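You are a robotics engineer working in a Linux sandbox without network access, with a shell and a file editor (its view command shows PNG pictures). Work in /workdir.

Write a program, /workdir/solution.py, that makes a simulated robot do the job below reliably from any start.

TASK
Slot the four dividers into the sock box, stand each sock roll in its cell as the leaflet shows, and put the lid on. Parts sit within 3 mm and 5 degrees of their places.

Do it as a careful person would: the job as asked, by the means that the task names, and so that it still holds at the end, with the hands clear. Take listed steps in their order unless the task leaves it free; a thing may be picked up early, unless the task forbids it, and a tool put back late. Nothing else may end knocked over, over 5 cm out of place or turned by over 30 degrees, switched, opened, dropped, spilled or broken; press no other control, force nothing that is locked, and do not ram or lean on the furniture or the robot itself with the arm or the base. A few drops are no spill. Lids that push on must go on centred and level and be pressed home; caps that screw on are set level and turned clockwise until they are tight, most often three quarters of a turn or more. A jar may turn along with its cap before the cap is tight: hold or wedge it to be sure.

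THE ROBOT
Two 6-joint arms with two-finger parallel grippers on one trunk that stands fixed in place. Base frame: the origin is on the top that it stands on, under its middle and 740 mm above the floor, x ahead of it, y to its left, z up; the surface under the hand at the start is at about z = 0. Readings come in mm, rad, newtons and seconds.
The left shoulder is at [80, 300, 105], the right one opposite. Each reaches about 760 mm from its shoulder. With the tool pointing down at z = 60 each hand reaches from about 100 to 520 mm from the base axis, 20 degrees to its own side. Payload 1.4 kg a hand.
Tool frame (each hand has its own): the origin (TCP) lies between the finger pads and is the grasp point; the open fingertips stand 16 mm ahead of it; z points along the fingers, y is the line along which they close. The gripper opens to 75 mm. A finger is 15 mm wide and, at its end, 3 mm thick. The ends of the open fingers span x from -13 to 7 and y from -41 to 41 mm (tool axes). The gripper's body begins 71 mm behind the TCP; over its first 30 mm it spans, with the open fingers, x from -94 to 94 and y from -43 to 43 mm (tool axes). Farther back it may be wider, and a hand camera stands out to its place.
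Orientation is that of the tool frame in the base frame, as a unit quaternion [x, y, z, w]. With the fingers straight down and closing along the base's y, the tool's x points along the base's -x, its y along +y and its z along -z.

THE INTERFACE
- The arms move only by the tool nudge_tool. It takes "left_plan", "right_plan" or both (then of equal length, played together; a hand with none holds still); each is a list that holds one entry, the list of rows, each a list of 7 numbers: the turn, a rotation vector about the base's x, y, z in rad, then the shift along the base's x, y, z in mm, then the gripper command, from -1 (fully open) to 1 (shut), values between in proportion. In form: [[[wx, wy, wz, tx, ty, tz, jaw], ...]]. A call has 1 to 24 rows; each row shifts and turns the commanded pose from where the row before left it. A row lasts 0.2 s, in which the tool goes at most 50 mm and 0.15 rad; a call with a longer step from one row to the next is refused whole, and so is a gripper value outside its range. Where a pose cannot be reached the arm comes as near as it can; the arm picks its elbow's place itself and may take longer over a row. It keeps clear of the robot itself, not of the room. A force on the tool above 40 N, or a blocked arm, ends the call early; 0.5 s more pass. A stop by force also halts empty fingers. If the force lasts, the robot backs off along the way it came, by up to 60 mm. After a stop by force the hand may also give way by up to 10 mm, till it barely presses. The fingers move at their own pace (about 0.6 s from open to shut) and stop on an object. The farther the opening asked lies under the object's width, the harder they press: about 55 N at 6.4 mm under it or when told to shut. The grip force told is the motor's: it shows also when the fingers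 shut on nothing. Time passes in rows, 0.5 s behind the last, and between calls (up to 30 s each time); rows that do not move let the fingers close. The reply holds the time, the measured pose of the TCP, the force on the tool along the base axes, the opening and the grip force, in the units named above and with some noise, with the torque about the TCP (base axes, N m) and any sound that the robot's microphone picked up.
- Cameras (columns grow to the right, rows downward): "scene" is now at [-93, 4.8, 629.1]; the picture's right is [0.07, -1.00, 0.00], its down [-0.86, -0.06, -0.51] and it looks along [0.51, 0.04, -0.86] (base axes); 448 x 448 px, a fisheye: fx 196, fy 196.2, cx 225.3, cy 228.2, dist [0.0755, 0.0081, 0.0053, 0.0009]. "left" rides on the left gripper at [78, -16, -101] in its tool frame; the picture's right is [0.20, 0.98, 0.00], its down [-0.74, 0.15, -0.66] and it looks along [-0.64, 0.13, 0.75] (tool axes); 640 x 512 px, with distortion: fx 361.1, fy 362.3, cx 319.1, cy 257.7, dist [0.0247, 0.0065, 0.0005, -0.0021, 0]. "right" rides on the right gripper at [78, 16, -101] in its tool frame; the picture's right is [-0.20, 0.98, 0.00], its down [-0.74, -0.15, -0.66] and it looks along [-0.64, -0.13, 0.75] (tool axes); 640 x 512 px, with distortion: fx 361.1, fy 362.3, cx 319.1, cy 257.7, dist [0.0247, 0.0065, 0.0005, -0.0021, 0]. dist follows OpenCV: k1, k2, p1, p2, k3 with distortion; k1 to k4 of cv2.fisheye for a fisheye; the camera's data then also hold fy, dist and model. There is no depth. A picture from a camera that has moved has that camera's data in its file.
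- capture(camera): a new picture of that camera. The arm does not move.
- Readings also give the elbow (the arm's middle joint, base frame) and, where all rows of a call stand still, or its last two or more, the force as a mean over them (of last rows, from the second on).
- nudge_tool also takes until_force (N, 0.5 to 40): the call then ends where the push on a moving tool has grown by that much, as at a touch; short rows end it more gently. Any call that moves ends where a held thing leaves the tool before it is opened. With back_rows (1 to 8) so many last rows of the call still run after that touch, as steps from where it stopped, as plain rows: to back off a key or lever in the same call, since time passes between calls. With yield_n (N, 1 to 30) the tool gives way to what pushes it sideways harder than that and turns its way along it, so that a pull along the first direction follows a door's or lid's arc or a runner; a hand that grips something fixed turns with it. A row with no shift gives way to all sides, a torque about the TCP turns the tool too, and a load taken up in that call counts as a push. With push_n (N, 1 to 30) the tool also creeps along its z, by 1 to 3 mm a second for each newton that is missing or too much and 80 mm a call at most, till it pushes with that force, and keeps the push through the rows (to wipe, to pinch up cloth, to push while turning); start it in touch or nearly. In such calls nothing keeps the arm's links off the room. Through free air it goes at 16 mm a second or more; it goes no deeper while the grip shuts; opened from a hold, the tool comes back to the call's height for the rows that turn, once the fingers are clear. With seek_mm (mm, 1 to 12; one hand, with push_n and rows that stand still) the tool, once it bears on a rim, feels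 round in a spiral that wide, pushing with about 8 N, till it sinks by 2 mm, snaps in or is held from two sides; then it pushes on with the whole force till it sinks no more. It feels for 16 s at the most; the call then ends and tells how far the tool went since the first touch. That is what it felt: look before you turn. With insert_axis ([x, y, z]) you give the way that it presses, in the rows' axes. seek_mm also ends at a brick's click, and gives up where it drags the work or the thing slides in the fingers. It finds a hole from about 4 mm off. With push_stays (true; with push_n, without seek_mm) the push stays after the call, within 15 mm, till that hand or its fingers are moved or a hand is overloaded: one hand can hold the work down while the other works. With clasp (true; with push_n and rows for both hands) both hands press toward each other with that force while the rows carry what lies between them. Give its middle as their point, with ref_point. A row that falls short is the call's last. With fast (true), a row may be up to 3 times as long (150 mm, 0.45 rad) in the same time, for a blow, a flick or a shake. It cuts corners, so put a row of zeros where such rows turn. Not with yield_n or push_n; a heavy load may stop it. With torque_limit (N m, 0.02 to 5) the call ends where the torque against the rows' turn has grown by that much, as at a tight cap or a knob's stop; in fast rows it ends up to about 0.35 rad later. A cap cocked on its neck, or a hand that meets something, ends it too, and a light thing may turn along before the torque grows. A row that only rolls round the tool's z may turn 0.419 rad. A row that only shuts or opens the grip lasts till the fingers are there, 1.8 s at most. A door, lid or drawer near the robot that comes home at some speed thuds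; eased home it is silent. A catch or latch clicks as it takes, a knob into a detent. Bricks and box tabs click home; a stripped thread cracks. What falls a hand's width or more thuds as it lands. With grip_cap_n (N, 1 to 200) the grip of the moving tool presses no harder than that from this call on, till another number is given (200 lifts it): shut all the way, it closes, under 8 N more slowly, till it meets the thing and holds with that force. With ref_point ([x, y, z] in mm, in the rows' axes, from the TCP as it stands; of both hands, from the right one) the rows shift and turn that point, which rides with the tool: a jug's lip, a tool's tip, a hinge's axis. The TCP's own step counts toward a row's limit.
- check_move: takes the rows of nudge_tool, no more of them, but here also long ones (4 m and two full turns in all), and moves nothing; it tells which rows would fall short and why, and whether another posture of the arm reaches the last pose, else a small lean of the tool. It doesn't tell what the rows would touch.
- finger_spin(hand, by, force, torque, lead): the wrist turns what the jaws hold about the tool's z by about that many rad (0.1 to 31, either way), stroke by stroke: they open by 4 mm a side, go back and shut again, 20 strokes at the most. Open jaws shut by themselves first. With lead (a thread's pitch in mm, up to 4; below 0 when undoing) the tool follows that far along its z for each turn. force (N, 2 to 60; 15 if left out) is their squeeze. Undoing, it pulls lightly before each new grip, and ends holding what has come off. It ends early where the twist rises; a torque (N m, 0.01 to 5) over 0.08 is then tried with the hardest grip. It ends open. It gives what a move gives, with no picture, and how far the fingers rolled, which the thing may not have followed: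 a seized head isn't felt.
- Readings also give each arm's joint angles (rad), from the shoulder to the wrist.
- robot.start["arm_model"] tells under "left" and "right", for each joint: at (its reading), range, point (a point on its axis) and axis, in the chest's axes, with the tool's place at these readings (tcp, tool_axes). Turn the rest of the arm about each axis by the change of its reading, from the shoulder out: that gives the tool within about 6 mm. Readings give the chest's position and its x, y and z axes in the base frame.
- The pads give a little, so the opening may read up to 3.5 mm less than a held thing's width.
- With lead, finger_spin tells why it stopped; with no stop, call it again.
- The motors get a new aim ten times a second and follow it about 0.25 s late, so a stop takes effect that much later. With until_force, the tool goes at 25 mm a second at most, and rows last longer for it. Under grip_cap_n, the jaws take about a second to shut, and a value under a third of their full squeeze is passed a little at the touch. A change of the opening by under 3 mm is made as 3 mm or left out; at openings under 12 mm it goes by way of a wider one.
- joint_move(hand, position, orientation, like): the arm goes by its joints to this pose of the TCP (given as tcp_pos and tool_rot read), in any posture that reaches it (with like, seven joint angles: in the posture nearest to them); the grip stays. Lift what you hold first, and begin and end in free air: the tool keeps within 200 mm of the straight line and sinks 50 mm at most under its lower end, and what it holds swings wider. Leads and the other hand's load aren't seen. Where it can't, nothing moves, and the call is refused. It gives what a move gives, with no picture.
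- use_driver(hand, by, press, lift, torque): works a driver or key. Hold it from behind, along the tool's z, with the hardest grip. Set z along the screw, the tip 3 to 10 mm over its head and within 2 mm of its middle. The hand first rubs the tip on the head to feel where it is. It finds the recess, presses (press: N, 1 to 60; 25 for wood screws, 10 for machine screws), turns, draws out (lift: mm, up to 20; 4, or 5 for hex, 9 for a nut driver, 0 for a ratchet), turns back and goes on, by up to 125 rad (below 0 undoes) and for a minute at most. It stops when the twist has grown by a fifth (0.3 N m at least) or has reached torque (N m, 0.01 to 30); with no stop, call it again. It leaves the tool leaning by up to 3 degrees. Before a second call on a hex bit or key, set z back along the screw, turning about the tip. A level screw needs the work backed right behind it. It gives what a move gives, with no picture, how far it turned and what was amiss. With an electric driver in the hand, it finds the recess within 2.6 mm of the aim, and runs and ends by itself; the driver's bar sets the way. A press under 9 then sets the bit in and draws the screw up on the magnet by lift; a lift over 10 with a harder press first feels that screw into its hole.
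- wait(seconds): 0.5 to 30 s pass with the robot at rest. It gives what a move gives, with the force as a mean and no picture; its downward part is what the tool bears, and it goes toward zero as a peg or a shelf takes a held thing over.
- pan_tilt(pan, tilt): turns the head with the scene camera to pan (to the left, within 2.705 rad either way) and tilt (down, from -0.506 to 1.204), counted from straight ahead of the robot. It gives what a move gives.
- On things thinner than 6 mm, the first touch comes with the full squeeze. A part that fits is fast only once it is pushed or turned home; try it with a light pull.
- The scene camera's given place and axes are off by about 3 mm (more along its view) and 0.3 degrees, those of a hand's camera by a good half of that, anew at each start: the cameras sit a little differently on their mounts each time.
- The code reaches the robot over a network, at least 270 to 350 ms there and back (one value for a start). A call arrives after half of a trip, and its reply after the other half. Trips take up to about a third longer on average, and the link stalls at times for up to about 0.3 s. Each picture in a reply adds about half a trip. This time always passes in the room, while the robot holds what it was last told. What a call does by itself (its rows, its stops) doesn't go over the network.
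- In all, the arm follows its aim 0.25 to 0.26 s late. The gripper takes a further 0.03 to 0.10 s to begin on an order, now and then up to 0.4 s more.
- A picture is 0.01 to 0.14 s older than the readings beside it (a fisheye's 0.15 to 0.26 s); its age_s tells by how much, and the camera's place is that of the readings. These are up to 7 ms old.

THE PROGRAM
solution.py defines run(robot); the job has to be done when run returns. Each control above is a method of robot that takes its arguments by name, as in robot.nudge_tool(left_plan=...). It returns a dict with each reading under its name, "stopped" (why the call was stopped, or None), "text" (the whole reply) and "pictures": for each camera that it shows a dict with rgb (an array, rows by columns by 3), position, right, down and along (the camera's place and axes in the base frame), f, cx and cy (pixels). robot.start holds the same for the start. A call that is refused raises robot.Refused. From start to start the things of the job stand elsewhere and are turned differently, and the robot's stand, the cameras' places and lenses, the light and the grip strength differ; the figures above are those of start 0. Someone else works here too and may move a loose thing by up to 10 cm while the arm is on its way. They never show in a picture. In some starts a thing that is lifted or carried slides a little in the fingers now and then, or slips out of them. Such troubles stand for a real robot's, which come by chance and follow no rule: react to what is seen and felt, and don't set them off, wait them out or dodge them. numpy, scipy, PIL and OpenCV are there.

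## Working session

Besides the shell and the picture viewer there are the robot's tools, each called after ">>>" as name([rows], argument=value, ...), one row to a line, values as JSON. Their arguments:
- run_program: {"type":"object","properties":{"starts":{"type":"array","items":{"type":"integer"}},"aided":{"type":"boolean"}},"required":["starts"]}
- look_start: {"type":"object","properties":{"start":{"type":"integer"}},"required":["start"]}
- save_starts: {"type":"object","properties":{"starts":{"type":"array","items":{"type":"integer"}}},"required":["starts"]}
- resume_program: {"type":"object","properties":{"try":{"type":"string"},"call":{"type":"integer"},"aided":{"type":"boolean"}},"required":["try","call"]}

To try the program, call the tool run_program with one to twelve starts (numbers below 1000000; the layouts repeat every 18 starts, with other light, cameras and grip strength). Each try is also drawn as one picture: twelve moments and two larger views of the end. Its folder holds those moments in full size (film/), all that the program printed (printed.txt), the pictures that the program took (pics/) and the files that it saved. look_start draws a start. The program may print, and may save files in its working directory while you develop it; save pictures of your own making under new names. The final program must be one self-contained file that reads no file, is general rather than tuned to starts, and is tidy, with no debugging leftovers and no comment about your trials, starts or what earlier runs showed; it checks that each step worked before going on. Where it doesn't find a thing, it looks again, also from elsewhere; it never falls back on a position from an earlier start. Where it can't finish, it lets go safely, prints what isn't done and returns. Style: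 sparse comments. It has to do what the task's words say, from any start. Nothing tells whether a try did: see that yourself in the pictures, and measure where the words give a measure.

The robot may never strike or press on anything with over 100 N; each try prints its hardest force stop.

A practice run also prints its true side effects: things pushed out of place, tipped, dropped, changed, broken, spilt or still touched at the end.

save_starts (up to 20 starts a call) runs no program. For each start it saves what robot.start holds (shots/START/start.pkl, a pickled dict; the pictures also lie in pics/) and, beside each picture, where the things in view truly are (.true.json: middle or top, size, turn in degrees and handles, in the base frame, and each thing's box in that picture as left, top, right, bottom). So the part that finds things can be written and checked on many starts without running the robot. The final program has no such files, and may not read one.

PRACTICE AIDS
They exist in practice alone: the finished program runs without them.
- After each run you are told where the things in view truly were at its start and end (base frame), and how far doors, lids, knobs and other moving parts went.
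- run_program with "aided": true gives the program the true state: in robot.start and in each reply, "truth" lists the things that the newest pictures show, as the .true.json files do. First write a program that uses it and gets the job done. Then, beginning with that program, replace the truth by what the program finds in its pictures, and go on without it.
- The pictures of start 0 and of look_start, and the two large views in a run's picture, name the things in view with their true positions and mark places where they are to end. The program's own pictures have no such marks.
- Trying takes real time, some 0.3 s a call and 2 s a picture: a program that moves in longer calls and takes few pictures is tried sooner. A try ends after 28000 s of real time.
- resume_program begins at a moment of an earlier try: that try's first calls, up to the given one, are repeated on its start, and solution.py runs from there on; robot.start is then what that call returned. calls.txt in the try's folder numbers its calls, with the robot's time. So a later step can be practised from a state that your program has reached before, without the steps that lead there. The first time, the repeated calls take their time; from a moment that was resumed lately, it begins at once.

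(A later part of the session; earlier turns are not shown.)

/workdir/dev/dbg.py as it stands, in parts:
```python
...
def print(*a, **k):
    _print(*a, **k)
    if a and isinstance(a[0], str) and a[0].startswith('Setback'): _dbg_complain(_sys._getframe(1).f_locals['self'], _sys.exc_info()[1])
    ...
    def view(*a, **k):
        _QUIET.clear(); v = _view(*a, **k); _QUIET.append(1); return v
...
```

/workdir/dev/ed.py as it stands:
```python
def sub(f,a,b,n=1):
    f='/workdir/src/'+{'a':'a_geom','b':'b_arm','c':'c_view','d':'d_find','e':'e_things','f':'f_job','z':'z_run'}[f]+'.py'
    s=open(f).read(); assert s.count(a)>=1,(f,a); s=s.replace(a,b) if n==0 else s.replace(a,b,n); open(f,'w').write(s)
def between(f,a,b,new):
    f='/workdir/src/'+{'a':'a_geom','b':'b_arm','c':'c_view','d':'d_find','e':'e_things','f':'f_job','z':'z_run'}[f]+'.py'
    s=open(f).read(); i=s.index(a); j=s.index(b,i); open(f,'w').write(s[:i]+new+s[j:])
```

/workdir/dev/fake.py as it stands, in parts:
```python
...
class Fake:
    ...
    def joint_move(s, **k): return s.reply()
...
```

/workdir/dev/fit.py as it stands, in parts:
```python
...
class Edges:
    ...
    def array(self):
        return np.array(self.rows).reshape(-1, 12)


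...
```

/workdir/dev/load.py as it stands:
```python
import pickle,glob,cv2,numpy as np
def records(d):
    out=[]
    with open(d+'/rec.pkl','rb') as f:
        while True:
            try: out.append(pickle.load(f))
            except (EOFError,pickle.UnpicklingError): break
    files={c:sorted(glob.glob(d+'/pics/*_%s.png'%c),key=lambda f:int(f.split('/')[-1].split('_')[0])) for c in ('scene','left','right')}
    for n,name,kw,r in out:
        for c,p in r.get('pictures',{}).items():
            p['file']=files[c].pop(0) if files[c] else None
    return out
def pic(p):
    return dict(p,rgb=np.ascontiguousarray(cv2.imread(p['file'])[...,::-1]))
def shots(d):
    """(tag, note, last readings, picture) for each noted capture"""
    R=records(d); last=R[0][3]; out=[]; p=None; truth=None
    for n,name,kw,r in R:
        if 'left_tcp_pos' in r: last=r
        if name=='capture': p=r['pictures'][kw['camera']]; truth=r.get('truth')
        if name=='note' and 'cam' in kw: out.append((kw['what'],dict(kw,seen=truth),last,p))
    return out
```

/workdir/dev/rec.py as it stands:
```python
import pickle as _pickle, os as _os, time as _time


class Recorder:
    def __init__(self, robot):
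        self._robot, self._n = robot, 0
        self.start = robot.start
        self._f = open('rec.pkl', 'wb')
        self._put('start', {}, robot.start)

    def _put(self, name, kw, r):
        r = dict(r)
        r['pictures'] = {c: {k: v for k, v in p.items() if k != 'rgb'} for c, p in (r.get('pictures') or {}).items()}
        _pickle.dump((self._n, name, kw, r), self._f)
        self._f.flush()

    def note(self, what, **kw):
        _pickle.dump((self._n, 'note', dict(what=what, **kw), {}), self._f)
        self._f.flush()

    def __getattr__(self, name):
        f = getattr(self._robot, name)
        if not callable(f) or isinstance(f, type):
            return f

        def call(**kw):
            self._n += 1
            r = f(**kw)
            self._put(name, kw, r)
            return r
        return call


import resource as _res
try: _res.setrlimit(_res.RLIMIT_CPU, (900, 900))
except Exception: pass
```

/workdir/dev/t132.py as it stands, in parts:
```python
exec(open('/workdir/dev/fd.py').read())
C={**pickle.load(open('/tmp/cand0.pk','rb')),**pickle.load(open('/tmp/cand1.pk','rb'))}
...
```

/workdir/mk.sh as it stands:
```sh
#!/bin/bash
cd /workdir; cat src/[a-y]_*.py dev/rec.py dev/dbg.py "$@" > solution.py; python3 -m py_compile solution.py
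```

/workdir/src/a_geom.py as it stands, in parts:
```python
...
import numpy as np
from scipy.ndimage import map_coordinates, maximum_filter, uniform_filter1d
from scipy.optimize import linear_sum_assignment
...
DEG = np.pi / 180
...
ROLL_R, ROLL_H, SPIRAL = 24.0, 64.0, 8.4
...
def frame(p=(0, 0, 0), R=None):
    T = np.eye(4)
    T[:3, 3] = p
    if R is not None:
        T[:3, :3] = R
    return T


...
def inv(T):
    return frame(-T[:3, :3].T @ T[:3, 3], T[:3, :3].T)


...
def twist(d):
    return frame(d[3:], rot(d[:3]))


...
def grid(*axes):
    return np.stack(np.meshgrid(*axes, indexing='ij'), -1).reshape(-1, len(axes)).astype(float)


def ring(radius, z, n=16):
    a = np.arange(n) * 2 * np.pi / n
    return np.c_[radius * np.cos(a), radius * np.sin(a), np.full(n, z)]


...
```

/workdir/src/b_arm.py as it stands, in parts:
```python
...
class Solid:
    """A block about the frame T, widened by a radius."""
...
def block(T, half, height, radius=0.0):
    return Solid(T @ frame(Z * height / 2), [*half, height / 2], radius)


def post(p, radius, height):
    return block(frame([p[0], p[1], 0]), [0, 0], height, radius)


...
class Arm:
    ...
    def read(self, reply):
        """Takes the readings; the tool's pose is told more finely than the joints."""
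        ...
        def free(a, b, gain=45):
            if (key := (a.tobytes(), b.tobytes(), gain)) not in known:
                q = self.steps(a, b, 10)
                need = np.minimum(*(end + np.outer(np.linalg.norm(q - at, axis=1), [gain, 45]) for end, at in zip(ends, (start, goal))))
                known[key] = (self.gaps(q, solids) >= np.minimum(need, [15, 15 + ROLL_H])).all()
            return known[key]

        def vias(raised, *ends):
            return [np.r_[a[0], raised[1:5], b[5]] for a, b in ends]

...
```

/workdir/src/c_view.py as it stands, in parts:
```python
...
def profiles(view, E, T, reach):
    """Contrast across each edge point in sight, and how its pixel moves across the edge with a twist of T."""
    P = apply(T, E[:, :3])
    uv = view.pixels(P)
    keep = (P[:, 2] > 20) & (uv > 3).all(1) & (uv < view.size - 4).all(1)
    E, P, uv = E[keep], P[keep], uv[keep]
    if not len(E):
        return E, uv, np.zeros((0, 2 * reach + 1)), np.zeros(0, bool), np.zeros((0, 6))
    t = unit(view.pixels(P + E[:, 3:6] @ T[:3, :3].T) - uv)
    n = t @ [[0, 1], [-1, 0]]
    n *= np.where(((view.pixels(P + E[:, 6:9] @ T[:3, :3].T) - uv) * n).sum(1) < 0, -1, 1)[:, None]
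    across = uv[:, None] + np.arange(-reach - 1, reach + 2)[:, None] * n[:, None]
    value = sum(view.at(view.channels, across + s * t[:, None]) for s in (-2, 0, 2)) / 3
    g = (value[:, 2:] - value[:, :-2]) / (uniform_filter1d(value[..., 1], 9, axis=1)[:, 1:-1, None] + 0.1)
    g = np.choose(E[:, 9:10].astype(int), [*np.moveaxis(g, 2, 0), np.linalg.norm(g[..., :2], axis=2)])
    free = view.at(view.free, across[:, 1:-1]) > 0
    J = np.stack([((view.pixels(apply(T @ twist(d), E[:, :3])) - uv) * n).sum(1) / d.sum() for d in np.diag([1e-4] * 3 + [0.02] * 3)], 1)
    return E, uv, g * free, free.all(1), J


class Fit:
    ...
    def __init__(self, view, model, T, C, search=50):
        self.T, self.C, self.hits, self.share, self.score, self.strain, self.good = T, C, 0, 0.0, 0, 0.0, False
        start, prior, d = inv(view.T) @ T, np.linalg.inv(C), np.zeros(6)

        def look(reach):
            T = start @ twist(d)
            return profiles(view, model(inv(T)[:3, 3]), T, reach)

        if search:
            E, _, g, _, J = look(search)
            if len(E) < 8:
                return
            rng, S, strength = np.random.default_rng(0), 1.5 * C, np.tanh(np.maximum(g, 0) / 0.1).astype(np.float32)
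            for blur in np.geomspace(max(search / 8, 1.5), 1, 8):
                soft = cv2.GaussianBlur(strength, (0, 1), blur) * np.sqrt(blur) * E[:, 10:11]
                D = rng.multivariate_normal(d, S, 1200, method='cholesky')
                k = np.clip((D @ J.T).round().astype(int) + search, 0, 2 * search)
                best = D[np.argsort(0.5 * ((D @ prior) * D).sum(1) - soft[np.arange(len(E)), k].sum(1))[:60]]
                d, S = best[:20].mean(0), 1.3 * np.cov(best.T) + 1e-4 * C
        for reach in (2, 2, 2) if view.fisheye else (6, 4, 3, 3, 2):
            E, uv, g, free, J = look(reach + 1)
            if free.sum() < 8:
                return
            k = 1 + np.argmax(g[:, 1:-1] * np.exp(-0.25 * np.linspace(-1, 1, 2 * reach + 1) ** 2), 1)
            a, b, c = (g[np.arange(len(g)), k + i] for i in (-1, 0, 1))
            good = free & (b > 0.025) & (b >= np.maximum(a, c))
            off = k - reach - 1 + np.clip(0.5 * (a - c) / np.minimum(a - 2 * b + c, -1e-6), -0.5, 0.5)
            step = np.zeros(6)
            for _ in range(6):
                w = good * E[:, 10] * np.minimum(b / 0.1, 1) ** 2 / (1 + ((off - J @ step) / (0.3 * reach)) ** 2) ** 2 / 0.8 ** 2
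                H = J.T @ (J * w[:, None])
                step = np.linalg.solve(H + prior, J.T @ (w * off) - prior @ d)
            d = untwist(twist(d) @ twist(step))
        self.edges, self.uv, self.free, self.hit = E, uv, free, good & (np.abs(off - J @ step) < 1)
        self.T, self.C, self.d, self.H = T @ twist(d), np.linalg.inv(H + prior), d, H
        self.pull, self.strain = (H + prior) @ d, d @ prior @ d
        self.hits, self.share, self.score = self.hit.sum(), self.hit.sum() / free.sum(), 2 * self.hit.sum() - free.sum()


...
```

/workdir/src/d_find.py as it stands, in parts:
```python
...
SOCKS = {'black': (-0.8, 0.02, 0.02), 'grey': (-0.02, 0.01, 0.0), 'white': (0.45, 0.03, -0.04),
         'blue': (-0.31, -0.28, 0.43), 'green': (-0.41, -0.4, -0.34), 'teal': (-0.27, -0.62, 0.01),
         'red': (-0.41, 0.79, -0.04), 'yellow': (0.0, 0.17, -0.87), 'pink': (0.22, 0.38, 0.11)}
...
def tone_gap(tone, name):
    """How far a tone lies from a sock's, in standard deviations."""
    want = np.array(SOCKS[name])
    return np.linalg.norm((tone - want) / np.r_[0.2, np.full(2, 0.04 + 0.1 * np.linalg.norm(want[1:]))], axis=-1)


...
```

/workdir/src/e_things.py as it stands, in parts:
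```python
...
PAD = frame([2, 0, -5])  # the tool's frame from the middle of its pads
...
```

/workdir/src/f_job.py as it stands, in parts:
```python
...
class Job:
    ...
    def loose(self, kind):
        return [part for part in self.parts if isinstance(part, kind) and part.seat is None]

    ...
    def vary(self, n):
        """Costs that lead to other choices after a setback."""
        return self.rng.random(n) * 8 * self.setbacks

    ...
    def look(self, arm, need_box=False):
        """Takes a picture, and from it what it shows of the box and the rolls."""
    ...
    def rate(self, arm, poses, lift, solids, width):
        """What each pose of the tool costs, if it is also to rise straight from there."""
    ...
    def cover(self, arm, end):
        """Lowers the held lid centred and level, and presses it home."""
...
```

```bash
cd /workdir; sed -n 381,760p src/f_job.py; cat src/z_run.py
```

```text
        if self.setbacks % 2 or not any(part.name == name for part in self.loose(Divider)):
            self.find_dividers()
        return min((part for part in self.loose(Divider) if part.name == name), default=None,
                   key=lambda part: -1 if part.fallen is not None else self.choose(self.left, part, T)[0])

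    def show_end(self, arm, q):
        """Swings the held divider from these joint angles till the camera sees its end against the bare table."""
        options = q + np.outer(sorted(np.arange(-90, 91, 5) * DEG, key=abs), np.eye(6)[0])
        T, end = arm.chain(options)[0], X * np.sign(arm.hold[0, 0]) * (arm.held.half - 10)
        eye, ends = (T @ arm.mount)[:, :3, 3], [(T @ arm.hold @ frame(end + Z * z))[:, :3, 3] for z in (0, TALL)]
        behind = np.array([eye + (P - eye) * (eye[:, 2:] - z) / (eye - P)[:, 2:] for P in ends for z in (5, 40, 75)])
        clear = np.min([solid.gap(behind).min(0) for solid in self.solids(arm) + [block(self.box, BOX, RIM), post(self.rack, 110, 20)]], 0)
        good = (arm.kin.margin(options) > 0.02) & (arm.gaps(options, self.solids(arm))[:, 0] > 12)
        self.travel(arm, options[np.where(good, np.minimum(clear, 12), -99).argmax()])

    def slot(self, arm, end):
        """Brings the held divider in askew, turns it into line and lowers it; it is kept in hand if it sticks."""
        def tool(height, turn=frame()):
            return levelled(end, height) @ turn @ inv(arm.hold)

        part, slide = arm.held, spread([0.3, 2, 0.25], [3, 1.5, 2.5])
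        mouth, edges = 55 if part.name == 'long' else 31, divider_edges(part.name, True)
        self.lift(arm, 86)
        askew = self.askew(arm, end)
        self.show_end(arm, arm.solve([tool(96, askew)])[0])
        arm.hold = self.in_hand(arm, edges, slide)
        arm.centre(apply(arm.hold, inv(arm.hold)[:3, 3] * [1, 0, 1])[1])
        self.travel(arm, arm.solve([tool(96, askew)])[0])
        hold = self.in_hand(arm, edges, slide, True)
        part.slid = not part.slid and np.linalg.norm(untwist(inv(arm.hold) @ hold)[:3]) > 2.4 * DEG
        if part.slid:
            arm.hold = hold
            return
        if arm.sink(tool(0, askew), [90, 85, 80, 75], 4, 0.4) > 79:
            return
        arm.glide(tool(70, askew), 10, 0)
        arm.glide(tool(70), 10, 0)
        if part.astray(arm.pose() @ arm.hold, levelled(end, 70)) > 5:
            return
        arm.glide(tool(mouth + 12), 8, 0)
        self.look(arm, need_box=True)
        arm.sink(tool(mouth), [9, 6.5, 4, 2], 4, 0.4)
        if arm.sink(tool(mouth), [0, -2, -4, -7, -11, -16], 4) < -12:
            arm.sink(tool(FLOOR), np.arange(mouth - 27, -16, -5), 6)
            self.release(arm)

    def press(self, arm, part):
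        """Pushes a divider that has begun to enter down its slot, but not twice running; tells whether it did."""
        end = min(part.turned(self.box @ part.seat), key=lambda T: np.linalg.norm(T - part.T))
        entered = part.T[2, 3] < 45 and part.astray(levelled(part.T), levelled(end)) < (5 if part.name == 'long' else 25)
        G = self.choose(arm, part, end, False)[1] if entered and not part.pressed else None
        part.pressed = G is not None
        if part.pressed:
            self.hover(arm, part, G)
            self.look(arm, need_box=True)
            self.grasp(arm, part, G)
            T = end @ inv(arm.hold)
            arm.sink(T, np.arange(max((arm.pose() - T)[2, 3], 0) + 2, -16, -4), 6)
            self.release(arm)
        return part.pressed

    def slotted(self, arm, part):
        T = self.box @ part.seat
        across = T[:3, 1] * np.sign(T[:3, 1] @ (T[:3, 3] - arm.kin.base))
        view = self.view(arm, apply(T, Z * TALL), np.arctan2(*across[1::-1]), 250, 22, need_box=True)
        fit = Fit(view, divider_edges(part.name, True, TALL), T, spread([0.1, 2, 0.1], [0.3, 0.3, 5]), 25)
        if seen := fit.share > 0.55:
            part.T = fit.T
        elif part.fallen is None:
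            part.fallen = part.T
            raise Trouble(f'the {part} is not seen in its slot')
        return seen and part.astray(fit.T, T) < 4

    def take_lying(self, arm, part):
        """Grasps a divider from above, where the fingertips come down on the least wood."""
        A, along = adjoint(frame(Z * TALL / 2)), part.T[:3, 0] * (part.T[:3, 0] @ (part.T[:3, 3] - arm.kin.base))
        view = self.view(arm, apply(part.T, Z * TALL / 2), np.arctan2(*along[1::-1]), 330, 30)
        if (fit := Fit(view, face_edges(part.name), part.T, A @ spread([6, 1, 1], [2, 2, 6]) @ A.T, 25)).share < 0.6:
            raise Trouble(f'the {part} does not lie as it seemed')
        part.T = fit.T
        places = grid(np.linspace(8 - part.half, part.half - 8, 31), [0, np.pi], [0, 15, -15])
        poses = [tool_at(apply(part.T, [x, 0, TALL / 2]), yaw_of(part.T) + yaw, lean * DEG) @ frame([2, 0, -14]) for x, yaw, lean in places]
        wood, free = view.sample(view.wood, np.array([apply(T, grid([-26, -16, -6, 4, 14], [-40, -32, 32, 40], [16])) for T in poses]))
        cost = self.rate(arm, [shifted(T, Z * 12) for T in poses], 15, self.solids(arm, part), 68.0) + self.vary(len(poses))
        cost += 250 * np.sqrt(np.where(free, wood, 0.1).mean(1)) + np.abs(places) @ [0.1, 0, 1]
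        if cost.min() == np.inf:
            raise Trouble(f'no grasp on the {part}')
        T, arm.opening = poses[cost.argmin()], 68.0
        part.T = part.T @ upright([0, 0, 0], np.pi * (places[cost.argmin(), 0] > 0))
        self.travel(arm, arm.way_up(T, 80)[-1])
        self.approach(arm, shifted(T, Z * 12), 68.0)
        T, arm.opening = shifted(T, Z * arm.sink(T, np.arange(9, -15, -2), 3)), 0.0
        arm.send([arm.aim] * 6)  # the fingertips stay pressed down while they close
        if by_faces := arm.width < TALL / 2 and abs(part.T[2, 2]) > 0.25:  # a steep one is righted by the fingers
            part.T = rolled(part.T, -np.arctan(part.T[2, 1] / part.T[2, 2]))
        self.close(arm, part, inv(part.T) @ T, part.width if by_faces else TALL)
        arm.glide(shifted(arm.pose(), Z * 20), 8, 0)
        arm.rise()

    def hand_over(self, giver, T, G):
        """Holds a divider out at T, rolled and raised as suits both arms, and grasps it at G with the other hand."""
        def leeway(arm, tool):
            q = arm.solve(options @ tool)
            return np.minimum(arm.kin.margin(q), (arm.gaps(q, self.things(part), 50.0) - [0, ROLL_H]).min(1) / 120)

        taker, part, ready = self.other(giver), giver.held, G @ frame([30, 0, -60])
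        options = np.array([rolled(shifted(T, Z * z), roll * DEG) for roll in sorted(range(-180, 180, 4), key=abs) for z in (0, 25, 50)])
        least = np.min([leeway(giver, inv(giver.hold)), leeway(taker, ready), leeway(taker, G)], 0).clip(None, 0.33)
        if least.max() < 0.02:
            raise Trouble(f'the {part} cannot be handed over')
        self.travel(giver, giver.solve([options[least.argmax()] @ inv(giver.hold)])[0])
        part.T, taker.opening = giver.pose() @ giver.hold, 50.0
        taker.travel(taker.solve([part.T @ ready])[0], self.solids(taker))
        taker.glide(part.T @ G)
        taker.settle(part.T @ G, near=0.8, turn=0.008)
        self.close(taker, part, G, part.width)
        giver.grip(giver.width + 22)
        giver.held = None
        giver.glide(giver.pose() @ frame(-Z * 40))

    def stand_up(self, part):
        """The left hand picks up a lying divider; the right one takes it by an end, turns it upright and gives it back."""
        if not (self.left.held or self.right.held):
            lies, part.T = part.T, self.box @ part.seat
            _, G, end = self.choose(self.left, part, part.T)
            flip = upright([0, 0, 0], np.pi * (G[0, 3] > 0))
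            part.T, part.seat, part.taken = lies, inv(self.box) @ end @ flip, flip @ G
            self.calibrate(self.right)
            self.take_lying(self.left, part)
        if self.left.held:
            self.hand_over(self.left, MEET[0], frame([part.half - 22, 0, TALL / 2], rot(-Y * np.pi / 2) @ rot(Z * np.pi)))
        self.hand_over(self.right, MEET[1], part.taken)
        part.lying = False

    # ---- rolls

    def name_rolls(self):
        """Names the loose rolls by their tones, and returns the names that are left over."""
        rolls, names = self.loose(Roll), [name for name in SOCKS if not any(part.seat is not None and part.name == name for part in self.parts)]
        cost = np.array([tone_gap(np.median(roll.tones, 0) + 0.1 * X, name) for roll in rolls for name in names]).reshape(len(rolls), len(names))
        for roll in rolls:
            roll.name = None
        for i, j in zip(*linear_sum_assignment(np.minimum(cost, 5) ** 2)):
            rolls[i].name = names[j] if cost[i, j] < 4 and cost[i, j] < cost[i].min() + 1.2 else None
        return set(names) - {roll.name for roll in rolls}

    def find_rolls(self):
        """Looks at the likeliest places till every roll has been seen clearly."""
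        far, arm = np.linalg.norm(GROUND - self.left.kin.base, axis=2) > 620, self.left
        far |= (MAP < [70 if self.setbacks % 2 == 0 else 400, 0]).all(-1)
        for _ in range(40):
            missing, unsure = self.name_rolls(), [roll for roll in self.loose(Roll) if roll.score < 0.33]
            if missing and self.unseen.any():
                k, unsure = np.where(self.unseen, self.hints + 0.2 * (far == (arm is self.right)), -9).argmax(), []
            elif unsure:
                k = np.linalg.norm(GROUND - unsure[0].T[:3, 3], axis=2).argmin()
            else:
                return
            P, arm = GROUND.reshape(-1, 3)[k], self.arms[int(far.flat[k])]
            self.unseen &= np.linalg.norm(GROUND - P, axis=2) > 40
            self.calibrate(arm)
            with suppress(NoView):
                self.view(arm, P + Z * ROLL_H, dist=240, angle=27)
            self.replace([roll for roll in unsure[:1] if roll.score < 0.33])

    def pick_roll(self, name, T):
        self.find_rolls()
        return next((roll for roll in self.loose(Roll) if roll.name == name), None)

    def stands(self, arm, roll):
        T = self.box @ roll.seat
        view = self.view(arm, apply(self.box, roll.seat[:3, 3] * [0.7, 0.7, 0] + Z * (FLOOR + ROLL_H)), dist=230, need_box=True)
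        found = spirals(view, shifted(T, Z * ROLL_H), 25)
        if not found:
            raise Trouble(f'the {roll} is not seen in its cell')
        roll.T = frame(found[0][0] - Z * ROLL_H, T[:3, :3])
        if not roll.checked:
            arm.centre(0.4 * np.clip((roll.T - T)[:3, 3] @ (T @ roll.taken)[:3, 1], -2, 2))
        return np.linalg.norm((roll.T - T)[:3, 3]) < (2.1 if roll.checked else 1.6)

    # ---- lid

    def pick_lid(self, name, T):
        for lid in self.loose(Lid):
            for _ in range(4):
                self.locate(lid, self.view(self.left, apply(lid.T, Z * LID_TOP), dist=330, angle=25))
                if self.choose(self.left, lid, T)[1] is not None:
                    break
                self.drag(self.left, lid)
            return lid

    def drag(self, arm, lid):
        """Pulls the lid nearer, with the shut fingers hooked behind a corner of its frame."""
        def tool(p, twirl):
            out = (p - arm.kin.base) * [1, 1, 0]
            lean = np.clip(np.linalg.norm(out) - 430, 0, 225) / 4.5 * DEG
            return tool_at(p, np.arctan2(out[1], out[0]), lean) @ upright(-Z * (16 + 4 * lean), twirl)

        pulls, solids = [], self.solids(arm, lid)
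        for corner in apply(lid.T, level(grid([1, -1], [1, -1]) * (BOX - LID_BAR - 3), LID_TOP)):
            ahead = unit((corner - lid.T[:3, 3]) * [1, 1, 0])
            for heading, length in grid(np.arange(-60, 61, 10) * DEG, np.arange(30, 151, 20)):
                b = corner + length * rot(Z * heading) @ ahead
                T = upright(b, heading - 2 * np.arctan(np.tan(heading / 2) * np.exp(-length / 290))) @ frame(-corner) @ lid.T
                if min(solid.gap(apply(T, lid.balls[:, :3])).min() for solid in solids + [post(self.rack, 65, 20)]) > 15:
                    pulls.append((max(np.linalg.norm(T[:3, 3] - arm.kin.base), 600) + length / 10, corner - 14 * ahead, b, T))
        for _, a, b, T in sorted(pulls, key=lambda pull: pull[0]):
            for twirl in np.array([0, 45, -45, 90, -90]) * DEG:
                q = arm.solve([tool(p, twirl) for p in np.linspace(a, b, 9)])
                if arm.kin.margin(q).min() > 0.06 and arm.gaps(q, solids + lid.solids()[1:], 0.0)[:, 0].min() > 10:
                    way = arm.way_up(tool(a + Z * 12, twirl), 70)
                    self.travel(arm, way[-1])
                    arm.grip(0.0)
                    arm.follow(way[-2::-1], 15)
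                    arm.settle(arm.pose(way[0]), near=1.5, turn=0.012)
                    depth = arm.sink(tool(a, twirl), np.arange(10, -18, -2), 3) - 4
                    for p in np.linspace(a, b, 17)[1:]:
                        arm.glide(tool(p + Z * depth, twirl), 4, 0)
                    lid.T = T
                    return arm.rise()
        raise Trouble('the lid is out of reach')

    def cover(self, arm, end):
        """Lowers the held lid centred and level, and presses it home."""
        def tool(height):
            return shifted(end, Z * height) @ inv(arm.hold)

        arm.rise(100)
        self.travel(arm, arm.solve([tool(35)])[0])
        arm.hold = self.in_hand(arm, lid_edges, spread(2, [1, 1, 2]))
        arm.glide(tool(30), 10)
        self.look(arm, need_box=True)
        arm.glide(tool(14), 8)
        arm.hold = self.in_hand(arm, lid_edges, spread(1.5, 1))
        arm.settle(tool(9), arm.hold[:3, 3], 0.5, 0.004, 8)
        arm.sink(tool(0), [7, 5.5, 4, 2.5, 1], 7)
        for d in [*ring(3, 0, 6), X * 3]:
            arm.glide(shifted(tool(0), d), 3, 0)
        left = arm.sink(tool(0), np.arange(-1, -14, -2), 7)
        arm.glide(tool(left), 3, 0)
        self.release(arm)

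    def covers(self, arm, lid):
        T = self.box @ lid.seat
        fit = Fit(self.view(arm, apply(T, Z * LID_TOP)), lid_edges, T, spread(2, 6), 45)
        if fit.share < 0.65:
            raise Trouble('the lid is not seen on the box')
        lid.T = fit.T
        off = untwist(inv(T) @ fit.T)
        return np.linalg.norm(off[:3]) < 0.9 * DEG and np.linalg.norm(off[3:5]) < 5 and off[5] < 0.8

    # ---- steps and setbacks

    def by_box(self, part):
        return block(self.box, BOX, RIM).gap(apply(part.T, part.balls[:, :3])).min() < 0

    def landings(self, arm, part):
        """Frames in which the camera finds a part below the place where it fell, the best first."""
        T, out = part.fallen, part.fallen[:3, 3] - arm.kin.base
        if isinstance(part, Roll):
            T = shifted(T, Z * (FLOOR + ROLL_H))
            found = spirals(self.view(arm, T[:3, 3], dist=230), T, 60)
            return [frame(p - Z * ROLL_H, T[:3, :3]) for p, _, tone in found if tone_gap(tone, part.name) < 4]
        if isinstance(part, Lid):
            views = [self.view(arm, apply(T, Z * 45), np.arctan2(*out[1::-1]) + turn * DEG, 365 + turn / 2 + 30 * ((self.setbacks - 1) % 3), 22) for turn in (-30, 30)]
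            tip, C = np.cross(Z, unit((T - self.box)[:3, 3])), spread([2, 2, 3], [22, 22, 3])
            guesses = [frame(T[:3, 3] + Z * z, rot(tip * tilt * DEG) @ T[:3, :3]) for z, tilt in [(0, 0), (20, 6), (45, 20), (RIM, 0), (RIM, 4)] * 12]
            pairs = [fit_twice(views, lid_edges, guess @ twist(self.rng.multivariate_normal(np.zeros(6), C)), C) for guess in guesses]
            return [b.T for a, b in sorted(pairs, key=lambda pair: -pair[0].hits - pair[1].hits) if min(a.share, b.share) > 0.6 and a.hits + b.hits > 200]
        across = np.cross(Z, T[:3, 0])
        yaw = np.arctan2(*(across * (across @ out))[1::-1]) + 60 * DEG * (self.setbacks % 3 - 1)
        views = [self.view(arm, level(T[:3, 3], 45), yaw + turn * DEG, 300 + turn / 2 + 25 * min(self.setbacks, 4), 22) for turn in (-30, 30)]
        known = [solid for other in self.parts if other.fallen is None and not isinstance(other, Roll) for solid in other.opaque()]
        return find_fallen(views, part.name, T, border(self.box, WALL, RIM), known + [block(self.box, BOX - WALL, FLOOR)], self.rng)

    def trace(self, arm, part):
        """Finds a part that has fallen. One that isn't seen is searched for afresh, unless it may be lying across the box."""
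        if isinstance(part, Divider) and self.by_box(part) and self.slotted(arm, part):
            part.fallen, part.lying = None, False
            return
        others = [other.T for other in self.parts if type(other) is type(part) and other.fallen is None]
        for T in self.landings(arm, part):
            if all(np.linalg.norm(apply(other - T, Z * TALL / 2)) > 15 for other in others):
                part.T, part.lying = T, isinstance(part, Divider) and T[2, 2] < 0.92
                return
        if isinstance(part, Roll) or self.setbacks > 1 and not self.by_box(part):
            self.forget(part)
        raise Trouble(f'the {part} has fallen and is not seen')

    def forget(self, part):
        """Gives a part's place up; a divider stays on record, for it may lie where it was."""
        part.seat, part.fallen = None, part.T if part.fallen is None else part.fallen
        if not isinstance(part, Divider):
            self.replace([part])

    def retake(self, arm, part):
        part.opening = np.clip(part.opening, 26, 58)
        if isinstance(part, Divider) and self.press(arm, part):
            return
        _, G, end = self.choose(arm, part, self.box @ part.seat)
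        if G is not None:
            part.taken, part.seat = G, inv(self.box) @ end
        elif part.taken is None or np.linalg.norm((part.T - self.box @ part.seat)[:3, 3]) > 25:
            raise Trouble(f'no grasp on the {part}')
        self.hover(arm, part, part.taken)
        self.grasp(arm, part, part.taken)

    def assemble(self, kind, name, place):
        """Brings a part to its place in the box, and sets it anew till it is seen to sit there."""
        pick, put, sits = {Divider: (self.pick_divider, self.slot, self.slotted), Roll: (self.pick_roll, self.carry, self.stands),
                           Lid: (self.pick_lid, self.cover, self.covers)}[kind]
        arm, part = self.left, self.seated(place)
        self.calibrate(arm)
        if not part:
            if not (part := pick(name, self.box @ place)):
                raise Trouble(f'the {kind(name, place)} was not found')
            part.seat = inv(self.box) @ self.take(arm, part, self.box @ place) if part.fallen is None else place
        if part.fallen is not None:
            self.trace(arm, part)
        if part.lying:
            self.stand_up(part)
        elif part.fallen is not None:
            self.retake(arm, part)
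        for _ in range(7):
            if arm.held:
                put(arm, self.box @ part.seat)
            if not arm.held:
                if sits(arm, part):
                    part.checked = True
                    return
                self.retake(arm, part)
        raise Trouble(f'the {part} does not go into its place')

    def recover(self, arm, keep):
        """Lifts the hand. What it holds is put back, unless it is on its way to the box and is to be kept."""
        arm.read(self.robot.wait(seconds=1))
        part = arm.held
        if arm.dropped():
            arm.held, part.T = None, levelled(arm.pose() @ arm.hold)
            part.fallen = part.T
            if part.seat is None or not isinstance(part, Lid) and not self.by_box(part):
                self.forget(part)
        self.lift(arm)
        if arm.held and not part.lying and (part.seat is None or not keep):
            part.seat = None
            self.carry(arm, part.origin, 20)

    def attempt(self, step, *args):
        """Tries a step, after each setback with a new look over the table; tells whether it worked."""
        for setbacks in range(8):
            self.setbacks = setbacks
            try:
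                if setbacks:
                    for arm in self.arms:
                        self.recover(arm, setbacks < 3)
                    self.survey()
                step(*args)
                return True
            except Exception as trouble:
                print(f'Setback: {trouble}')
        return False

    def withdraw(self, arm):
        with suppress(Exception):
            self.recover(arm, False)
        with suppress(Exception):
            if arm.held:
                arm.sink(arm.pose(), np.arange(-4, -240, -4), 3)
                self.release(arm)
            self.park(arm)


def run(robot):
    job = Job(robot)
    if job.attempt(job.read_leaflet):
        rolls = [(Roll, name, cell) for name, cell in zip(job.plan, CELLS)]
        for step in SLOTS + rolls + rolls + [COVER]:
            if not job.attempt(job.assemble, *step):
                part = job.seated(step[2])
                if not part or part.fallen is not None or job.left.held or job.right.held:
                    break
    for arm in job.arms:
        job.withdraw(arm)
    undone = [str(kind(name, place)) for kind, name, place in SLOTS + [(Roll, *r) for r in zip(job.plan or SOCKS, CELLS)] + [COVER]
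              if not (job.seated(place) and job.seated(place).checked)]
    print('Not done: ' + ', '.join(undone) if undone else 'The box is filled and shut.')
```

```bash
cd /workdir; grep -n "\.uv\|fit\.free\|fit\.d\b\|fit\.C\|[ab]\.C\b\|second\.C" src/*.py; cp -r src old/src_059b
cat > /tmp/tidy.py <<'EOF'
import sys
sys.path.insert(0,'/workdir/dev')
from ed import sub
sub('a', "from scipy.ndimage import map_coordinates, maximum_filter", "from scipy.ndimage import maximum_filter")
sub('c', "self.T, self.C, self.hits, self.share, self.score, self.strain, self.good = T, C, 0, 0.0, 0, 0.0, False",
         "self.T, self.hits, self.share, self.score, self.strain, self.good = T, 0, 0.0, 0, 0.0, False")
sub('c', """        self.edges, self.uv, self.free, self.hit = E, uv, free, good & (np.abs(off - J @ step) < 1)
        self.T, self.C, self.d, self.H = T @ twist(d), np.linalg.inv(H + prior), d, H
""", """        self.T, self.H, self.edges, self.hit = T @ twist(d), H, E, good & (np.abs(off - J @ step) < 1)
""")
sub('c', "return E, uv, np.zeros((0, 2 * reach + 1))", "return E, np.zeros((0, 2 * reach + 1))")
sub('c', "return E, uv, g * free, free.all(1), J", "return E, g * free, free.all(1), J")
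sub('c', "E, _, g, _, J = look(search)", "E, g, _, J = look(search)")
sub('c', "E, uv, g, free, J = look(reach + 1)", "E, g, free, J = look(reach + 1)")
EOF
python3 /tmp/tidy.py; grep -n "profiles(" src/*.py; cat src/[a-z]_*.py > /tmp/before_wrap.py
awk 'length>135 {print FILENAME":"FNR":"length": "$0}' src/*.py | cut -c1-220 | wc -l;  awk 'length>140 {print FILENAME":"FNR": "$0}' src/*.py
```

```text
src/c_view.py:145:        self.edges, self.uv, self.free, self.hit = E, uv, free, good & (np.abs(off - J @ step) < 1)
src/c_view.py:89:def profiles(view, E, T, reach):
src/c_view.py:118:            return profiles(view, model(inv(T)[:3, 3]), T, reach)
38
src/b_arm.py:34: KEEP_OFF = [Solid(frame([-68, 0, 305], rot(-Y * 0.32)), [0, 0, 285], 32), block(frame([-4, 0, 0]), [41, 41], 80), post([-4, 0], 34, 112), post([0, 0], 57, 52)]
src/b_arm.py:57:     body = np.r_[np.c_[grid([-78, -52, -26, 0], [-30, 0, 30], [-86]), np.full(12, 17)], np.c_[grid([-90], [-40, 40], [-76, -96]), np.full(4, 6)]]
src/b_arm.py:278:                      vias(q, (start, start), (goal, start), (goal, goal)), vias(q, (start, start), (start, 0 * q), (goal, 0 * q), (goal, goal))]
src/b_arm.py:285:                 self.read(self.robot.joint_move(hand=self.name, position=self.sent[:3, 3].tolist(), like=self.reply[self.name + '_joint angles'],
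src/b_arm.py:297:             target = np.clip(rng.normal((start + goal) / 2, np.abs(start - goal) / 2 + 0.4), self.kin.low + [0.1, 0.1, 0.4, 0.1, 0.1, 0.1], self.kin.high - 0.1)
src/c_view.py:40:         return np.stack([x * s + 2 * k[2] * x * y + k[3] * (r2 + 2 * x * x), y * s + 2 * k[3] * x * y + k[2] * (r2 + 2 * y * y)], -1) * self.f + self.c
src/c_view.py:61:             area, P = cv2.intersectConvexConvex(cv2.convexHull(np.float32(P[:, :2] / P[:, 2:])), np.float32([[-1, -1], [1, -1], [1, 1], [-1, 1]]))
src/d_find.py:171:         inside, outside = np.concatenate([ring(r, z, 8) for r in (8, 17) for z in heights]), np.r_[ring(42, heights[0]), ring(42, heights[-1])]
src/d_find.py:184:     corners = np.array([[x - c, 0, TALL], [c - x, 0, TALL], [-x, 0, TALL - c], [-x, 0, c], [c - x, 0, 0], [x - c, 0, 0], [x, 0, c], [x, 0, TALL - c]])
src/d_find.py:212:         return np.concatenate([E[E[:, 9] == ANY]] + [edge(p + X * s, p + X * s + Z * 18, X * s, ANY, 3, 1.5) for p in notches + face for s in (2.2, -2.2)])
src/d_find.py:225:         lines = [np.linspace(u * a - t * b, u * a + t * b, 9) + Z * s * solid.half[2] for u, t, a, b in sides(solid.half[:2]) for s in (1, -1)]
src/e_things.py:65:         return [(cost, tool_at([0, 0, ROLL_H - depth], yaw, lean) @ PAD) for cost, depth in ((0, 15), (20, 6)) for yaw in np.arange(0, 360, 15) * DEG]
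src/f_job.py:135:         view.cover([block(self.box @ frame(Z * ROLL_H), BOX, RIM - ROLL_H), Solid(self.sheet @ frame(Z * 185), [0, SHEET[0] / 2, 115]), MAST[0]])
src/f_job.py:204:             cost[good] = np.where(gap > 0.5, 60 * np.exp(-gap / 4) + 40 * np.exp(-margin[good] / 0.12) + 3 * np.abs(q[good, 4:]).sum(1), np.inf)
src/f_job.py:214:                 costs = abs(lean) / 2 + self.vary(len(costs)) + costs + self.rate(arm, [part.T @ G for G in grasps], 15, solids, part.opening)
src/f_job.py:217:                     total = costs[[k for k, _ in pairs]] + self.rate(arm, [E @ grasps[k] for k, E in pairs], part.lift if final else 15, solids, part.width + 9)
src/f_job.py:250:             if np.linalg.norm((part.T - before)[:3, 3]) < 12 and self.rate(arm, [part.T @ G], 15, self.solids(arm, part), part.opening)[0] < np.inf:
src/f_job.py:519:         rolls, names = self.loose(Roll), [name for name in SOCKS if not any(part.seat is not None and part.name == name for part in self.parts)]
src/f_job.py:520:         cost = np.array([tone_gap(np.median(roll.tones, 0) + 0.1 * X, name) for roll in rolls for name in names]).reshape(len(rolls), len(names))
src/f_job.py:645:             views = [self.view(arm, apply(T, Z * 45), np.arctan2(*out[1::-1]) + turn * DEG, 365 + turn / 2 + 30 * ((self.setbacks - 1) % 3), 22) for turn in (-30, 30)]
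src/f_job.py:647:             guesses = [frame(T[:3, 3] + Z * z, rot(tip * tilt * DEG) @ T[:3, :3]) for z, tilt in [(0, 0), (20, 6), (45, 20), (RIM, 0), (RIM, 4)] * 12]
src/f_job.py:649:             return [b.T for a, b in sorted(pairs, key=lambda pair: -pair[0].hits - pair[1].hits) if min(a.share, b.share) > 0.6 and a.hits + b.hits > 200]
src/f_job.py:652:         views = [self.view(arm, level(T[:3, 3], 45), yaw + turn * DEG, 300 + turn / 2 + 25 * min(self.setbacks, 4), 22) for turn in (-30, 30)]
```

```bash
cd /workdir; cat > /tmp/wrap.py <<'EOF'
import ast, glob
# (file letter, text before the break, text after the break, anchor whose end gives the indent)
cuts = [
 ('b', "block(frame([-4, 0, 0]), [41, 41], 80), ", "post([-4, 0], 34", "KEEP_OFF = ["),
 ('b', "np.full(12, 17)], ", "np.c_[grid([-90]", "body = np.r_["),
 ('b', "(goal, start), (goal, goal)), ", "vias(q, (start, start), (start, 0 * q)", None),
 ('b', "position=self.sent[:3, 3].tolist(), ", "like=", "joint_move("),
 ('b', "/ 2 + 0.4), ", "self.kin.low + [0.1", "np.clip("),
 ('c', "(r2 + 2 * x * x), ", "y * s + 2", "np.stack(["),
 ('c', "P[:, 2:])), ", "np.float32([[-1, -1]", "intersectConvexConvex("),
 ('d', "[-x, 0, c], ", "[c - x, 0, 0]", "corners = np.array(["),
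 ('d', "ANY, 3, 1.5) ", "for p in notches", "ANY]] + ["),
 ('d', "solid.half[2] ", "for u, t, a, b", "lines = ["),
 ('e', "yaw, lean) @ PAD) ", "for cost, depth", "return ["),
 ('f', "RIM - ROLL_H), ", "Solid(self.sheet @ frame(Z * 185)", "view.cover(["),
 ('f', "/ 0.12) ", "+ 3 * np.abs(q[good", "np.where("),
 ('f', "for k, E in pairs], ", "part.lift if final", "self.rate("),
 ('f', "+ turn * DEG, ", "365 + turn", "self.view("),
 ('f', "@ T[:3, :3]) ", "for z, tilt in", "guesses = ["),
 ('f', "- pair[1].hits) ", "if min(a.share", "return ["),
 ('f', "+ 25 * min(self.setbacks, 4), 22) ", "for turn in", "views = ["),
]
for letter, a, b, anchor in cuts:
    path = glob.glob(f'/workdir/src/{letter}_*.py')[0]
    lines = open(path).read().split('\n')
    hit = [i for i, l in enumerate(lines) if a + b in l]
    assert len(hit) == 1, (a, b, hit)
    l = lines[hit[0]]
    k = l.index(a + b) + len(a)
    ind = len(l) - len(l.lstrip()) if anchor is None else l.index(anchor) + len(anchor)
    lines[hit[0]:hit[0] + 1] = [l[:k].rstrip(), ' ' * ind + l[k:]]
    open(path, 'w').write('\n'.join(lines))
now = ''.join(open(p).read() for p in sorted(glob.glob('/workdir/src/[a-z]_*.py')))
print('same AST', ast.dump(ast.parse(now)) == ast.dump(ast.parse(open('/tmp/before_wrap.py').read())))
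EOF
python3 /tmp/wrap.py
cat > /tmp/tidy2.py <<'EOF'
import sys
sys.path.insert(0,'/workdir/dev')
from ed import sub
sub('d', """        inside, outside = np.concatenate([ring(r, z, 8) for r in (8, 17) for z in heights]), np.r_[ring(42, heights[0]), ring(42, heights[-1])]
""", """        inside = np.concatenate([ring(r, z, 8) for r in (8, 17) for z in heights])
        outside = np.r_[ring(42, heights[0]), ring(42, heights[-1])]
""")
sub('f', """                costs = abs(lean) / 2 + self.vary(len(costs)) + costs + self.rate(arm, [part.T @ G for G in grasps], 15, solids, part.opening)
""", """                costs = abs(lean) / 2 + self.vary(len(costs)) + costs
                costs += self.rate(arm, [part.T @ G for G in grasps], 15, solids, part.opening)
""")
sub('f', """            if np.linalg.norm((part.T - before)[:3, 3]) < 12 and self.rate(""", """            moved = np.linalg.norm((part.T - before)[:3, 3])
            if moved < 12 and self.rate(""")
sub('f', """        rolls, names = self.loose(Roll), [name for name in SOCKS if not any(part.seat is not None and part.name == name for part in self.parts)]
        cost = np.array([tone_gap(np.median(roll.tones, 0) + 0.1 * X, name) for roll in rolls for name in names]).reshape(len(rolls), len(names))
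""", """        rolls = self.loose(Roll)
        names = [name for name in SOCKS if not any(part.seat is not None and part.name == name for part in self.parts)]
        cost = [tone_gap(np.median(roll.tones, 0) + 0.1 * X, name) for roll in rolls for name in names]
        cost = np.reshape(cost, (len(rolls), len(names)))
""")
EOF
python3 /tmp/tidy2.py; awk 'length>140 {print FILENAME":"FNR": "$0}' src/*.py; diff -r old/src_059b src | grep '^>' | cut -c1-150; cat dev/fakeall.sh; grep -n "f\.uv\|f\.free\|f\.d\b\|f\.C\|\.uv" dev/dbg.py dev/r1.py dev/rec.py dev/fake*.py
```

```text
same AST True
> from scipy.ndimage import maximum_filter, uniform_filter1d
> KEEP_OFF = [Solid(frame([-68, 0, 305], rot(-Y * 0.32)), [0, 0, 285], 32), block(frame([-4, 0, 0]), [41, 41], 80),
>             post([-4, 0], 34, 112), post([0, 0], 57, 52)]
>     body = np.r_[np.c_[grid([-78, -52, -26, 0], [-30, 0, 30], [-86]), np.full(12, 17)],
>                  np.c_[grid([-90], [-40, 40], [-76, -96]), np.full(4, 6)]]
>                      vias(q, (start, start), (goal, start), (goal, goal)),
>                      vias(q, (start, start), (start, 0 * q), (goal, 0 * q), (goal, goal))]
>                 self.read(self.robot.joint_move(hand=self.name, position=self.sent[:3, 3].tolist(),
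>                                                 like=self.reply[self.name + '_joint angles'],
>             target = np.clip(rng.normal((start + goal) / 2, np.abs(start - goal) / 2 + 0.4),
>                              self.kin.low + [0.1, 0.1, 0.4, 0.1, 0.1, 0.1], self.kin.high - 0.1)
>         return np.stack([x * s + 2 * k[2] * x * y + k[3] * (r2 + 2 * x * x),
>                          y * s + 2 * k[3] * x * y + k[2] * (r2 + 2 * y * y)], -1) * self.f + self.c
>             area, P = cv2.intersectConvexConvex(cv2.convexHull(np.float32(P[:, :2] / P[:, 2:])),
>                                                 np.float32([[-1, -1], [1, -1], [1, 1], [-1, 1]]))
>         return E, np.zeros((0, 2 * reach + 1)), np.zeros(0, bool), np.zeros((0, 6))
>     return E, g * free, free.all(1), J
>         self.T, self.hits, self.share, self.score, self.strain, self.good = T, 0, 0.0, 0, 0.0, False
>             E, g, _, J = look(search)
>             E, g, free, J = look(reach + 1)
>         self.T, self.H, self.edges, self.hit = T @ twist(d), H, E, good & (np.abs(off - J @ step) < 1)
>         inside = np.concatenate([ring(r, z, 8) for r in (8, 17) for z in heights])
>         outside = np.r_[ring(42, heights[0]), ring(42, heights[-1])]
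>     corners = np.array([[x - c, 0, TALL], [c - x, 0, TALL], [-x, 0, TALL - c], [-x, 0, c],
>                         [c - x, 0, 0], [x - c, 0, 0], [x, 0, c], [x, 0, TALL - c]])
>         return np.concatenate([E[E[:, 9] == ANY]] + [edge(p + X * s, p + X * s + Z * 18, X * s, ANY, 3, 1.5)
>                                                      for p in notches + face for s in (2.2, -2.2)])
>         lines = [np.linspace(u * a - t * b, u * a + t * b, 9) + Z * s * solid.half[2]
>                  for u, t, a, b in sides(solid.half[:2]) for s in (1, -1)]
>         return [(cost, tool_at([0, 0, ROLL_H - depth], yaw, lean) @ PAD)
>                 for cost, depth in ((0, 15), (20, 6)) for yaw in np.arange(0, 360, 15) * DEG]
>         view.cover([block(self.box @ frame(Z * ROLL_H), BOX, RIM - ROLL_H),
>                     Solid(self.sheet @ frame(Z * 185), [0, SHEET[0] / 2, 115]), MAST[0]])
>             cost[good] = np.where(gap > 0.5, 60 * np.exp(-gap / 4) + 40 * np.exp(-margin[good] / 0.12)
>                                   + 3 * np.abs(q[good, 4:]).sum(1), np.inf)
>                 costs = abs(lean) / 2 + self.vary(len(costs)) + costs
>                 costs += self.rate(arm, [part.T @ G for G in grasps], 15, solids, part.opening)
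>                     total = costs[[k for k, _ in pairs]] + self.rate(arm, [E @ grasps[k] for k, E in pairs],
>                                                                      part.lift if final else 15, solids, part.width + 9)
>             moved = np.linalg.norm((part.T - before)[:3, 3])
>             if moved < 12 and self.rate(arm, [part.T @ G], 15, self.solids(arm, part), part.opening)[0] < np.inf:
>         rolls = self.loose(Roll)
>         names = [name for name in SOCKS if not any(part.seat is not None and part.name == name for part in self.parts)]
>         cost = [tone_gap(np.median(roll.tones, 0) + 0.1 * X, name) for roll in rolls for name in names]
>         cost = np.reshape(cost, (len(rolls), len(names)))
>             views = [self.view(arm, apply(T, Z * 45), np.arctan2(*out[1::-1]) + turn * DEG,
>                                365 + turn / 2 + 30 * ((self.setbacks - 1) % 3), 22) for turn in (-30, 30)]
>             guesses = [frame(T[:3, 3] + Z * z, rot(tip * tilt * DEG) @ T[:3, :3])
>                        for z, tilt in [(0, 0), (20, 6), (45, 20), (RIM, 0), (RIM, 4)] * 12]
>             return [b.T for a, b in sorted(pairs, key=lambda pair: -pair[0].hits - pair[1].hits)
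>                     if min(a.share, b.share) > 0.6 and a.hits + b.hits > 200]
>         views = [self.view(arm, level(T[:3, 3], 45), yaw + turn * DEG, 300 + turn / 2 + 25 * min(self.setbacks, 4), 22)
>                  for turn in (-30, 30)]
#!/bin/bash
export OMP_NUM_THREADS=1 OPENBLAS_NUM_THREADS=1; cd /workdir
printf '%s\n' "$@" | xargs -P2 -I{} sh -c 'python3 dev/fake.py {} > /tmp/f{}.txt 2>&1'
for k in "$@"; do echo "$k: $(grep -c 'release.*in box' /tmp/f$k.txt) in box, $(grep -c 'on table' /tmp/f$k.txt) on table; $(grep -v FAKE /tmp/f$k.txt | grep . | tail -2 | tr '\n' ' ' | cut -c1-160)"; grep TROUBLE /tmp/fake$k/log.txt | head -4 | cut -c1-200; done
dev/dbg.py:42:                for u, hh, vv in zip(f.uv, f.hit, f.free):
dev/dbg.py:53:        log('     fit %s: hits %d share %.2f strain %.1f d' % (_where(), f.hits, f.share, f.strain), getattr(f, 'd', np.zeros(6)) / _U, 'sd', np.sqrt(np.diag(f.C)) / _U)
```

```bash
cd /workdir; sed -n 25,62p dev/dbg.py; sed -n 1,20p dev/fake.py
```

```text
    job = make(Job, S['job']); job.robot = robot; job.fixtures = [make(Solid, d) for d in S['fixtures']]
    job.parts = [make(globals()[c], d) for c, d in S['things']]
    for t in job.parts:
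        if isinstance(t, Divider): t.edges = Divider(t.name, t.T).edges
    job.arms = []
    for d, k, h in S['arms']:
        a = make(Arm, d); a.kin = make(Kinematics, k); a.robot = robot; a.stand = [post(a.kin.base, 61, 120), block(frame(a.kin.base - Y * 50 * a.side), [45, 61], 48)]; a.__dict__.setdefault("barred", []); a.held = None if h is None else job.parts[h]; job.arms.append(a)
    job.left, job.right = job.arms
    return job, S
_views = []
_U = np.array([DEG] * 3 + [1] * 3)
def _draw():
    while _views:
        n, tag, v = _views.pop(0)
        im = (255 * (np.clip(v.rgb[..., ::-1], 0, 255) / 255) ** 0.8).astype(np.uint8).copy()
        for k, f in enumerate(getattr(v, 'fits', [])):
            if hasattr(f, 'uv'):
                for u, hh, vv in zip(f.uv, f.hit, f.free):
                    if vv: cv2.circle(im, tuple(int(x) for x in u.round()), 1, ((0, 255, 0) if f.model is box_edges else (255, 255, 0)) if hh else (0, 0, 255), -1)
        for r in getattr(v, 'rolls', []): cv2.circle(im, tuple(int(x) for x in v.project(r.T[:3, 3] + Z * ROLL_H)), 3, (255, 0, 255), -1)
        cv2.putText(im, '%d %s' % (n, tag), (5, 500), 0, 0.6, (255, 255, 255), 2)
        cv2.imwrite('dbg/%03d.jpg' % n, im)
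_fit = Fit.__init__
def _dbg_fit(f, view, model, *a, **k):
    _fit(f, view, model, *a, **k); f.model = model
    view.__dict__.setdefault('fits', []).append(f)
    if _QUIET: view.fits.pop()
    elif model is not box_edges and not view.fisheye:
        log('     fit %s: hits %d share %.2f strain %.1f d' % (_where(), f.hits, f.share, f.strain), getattr(f, 'd', np.zeros(6)) / _U, 'sd', np.sqrt(np.diag(f.C)) / _U)
Fit.__init__ = _dbg_fit
_look, _alook = Job.look, Arm.look
def _dbg_alook(self, *a):
    self._v = v = _alook(self, *a); return v
def _dbg_look(self, arm, *a, **k):
    _draw()
    n, tag = self.robot._n + 1, _where()
    _dump(self, 'dbg/%03d.pkl' % n, True, tag=tag, hand=arm.name)
    before = arm.pose()
"""Offline stand-in: exact kinematics with a bias, ray-cast pictures, no physics.  usage: fake.py start [...]"""
import sys, os, glob, pickle, time
sys.path.insert(0, '/workdir/dev')
from load import records, pic, shots
K = int(sys.argv[1]); D0 = pickle.load(open('/workdir/dev/fakes/%d.pkl' % (K % 18), 'rb'))
os.makedirs('/tmp/fake%d' % K, exist_ok=True); os.chdir('/tmp/fake%d' % K); os.system('rm -rf dbg cp_*')
import runpy; _G = runpy.run_path('/workdir/solution.py'); globals().update({k: v for k, v in _G.items() if not k.startswith('__')})
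OAK, WAL = np.array([2.0, 1.35, 0.6]), np.array([1.15, 0.68, 0.38])
def tone_rgb(t, k=1.0):
    c = np.exp([t[1] * k, 0, t[2] * k]); return c / np.cbrt(c.prod()) * np.exp(t[0])
class Fake:
    class Refused(Exception): pass
    def __init__(s):
        s.start, s.scene, th = D0['start'], D0['scene'], D0['things']
        s.A = {h: Arm(s, h, np.array([0, 0, 105.])) for h in ('left', 'right')}; rng = np.random.default_rng(K)
        s.cmd = {h: a.told.copy() for h, a in s.A.items()}; s.w = dict(left=75., right=75.); s.held = {}; s.t = 0; s.rays = {}
        for a in s.A.values(): a.bias = rng.normal(size=24) * Arm.ERRORS * np.r_[np.full(12, 0.8), np.zeros(12)]
        s.th = {}
        for i, t in enumerate(th):
            n = t['name']; T = upright([*t['centre'][:2], t['foot_top_z'][0]], t['yaw'] * DEG)
```

```bash
cd /workdir; sed -i "s/ d' % (_where(), f.hits, f.share, f.strain), getattr(f, 'd', np.zeros(6)) \/ _U, 'sd', np.sqrt(np.diag(f.C)) \/ _U)/' % (_where(), f.hits, f.share, f.strain))/" dev/dbg.py; sed -n 53p dev/dbg.py; ./mk.sh dev/r1.py; time dev/fakeall.sh 7 3; cat src/[a-z]_*.py > solution.py; python3 -m py_compile solution.py; cp solution.py old/solution_060.py; cp -r src old/src_060; wc -l solution.py; python3 -m pyflakes solution.py 2>&1 | head; grep -n "open(\|pickle\|truth\|imwrite\|np.load" solution.py
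```

```text
        log('     fit %s: hits %d share %.2f strain %.1f' % (_where(), f.hits, f.share, f.strain))
7: 14 in box, 1 on table; checked 14 calls 514 done 7 time 894 cpu 49 
3: 14 in box, 2 on table; checked 14 calls 557 done 3 time 1010 cpu 58 
1868 solution.py
python3.13: No module named pyflakes
real	1m0.706s
user	1m45.149s
sys	0m1.924s
```

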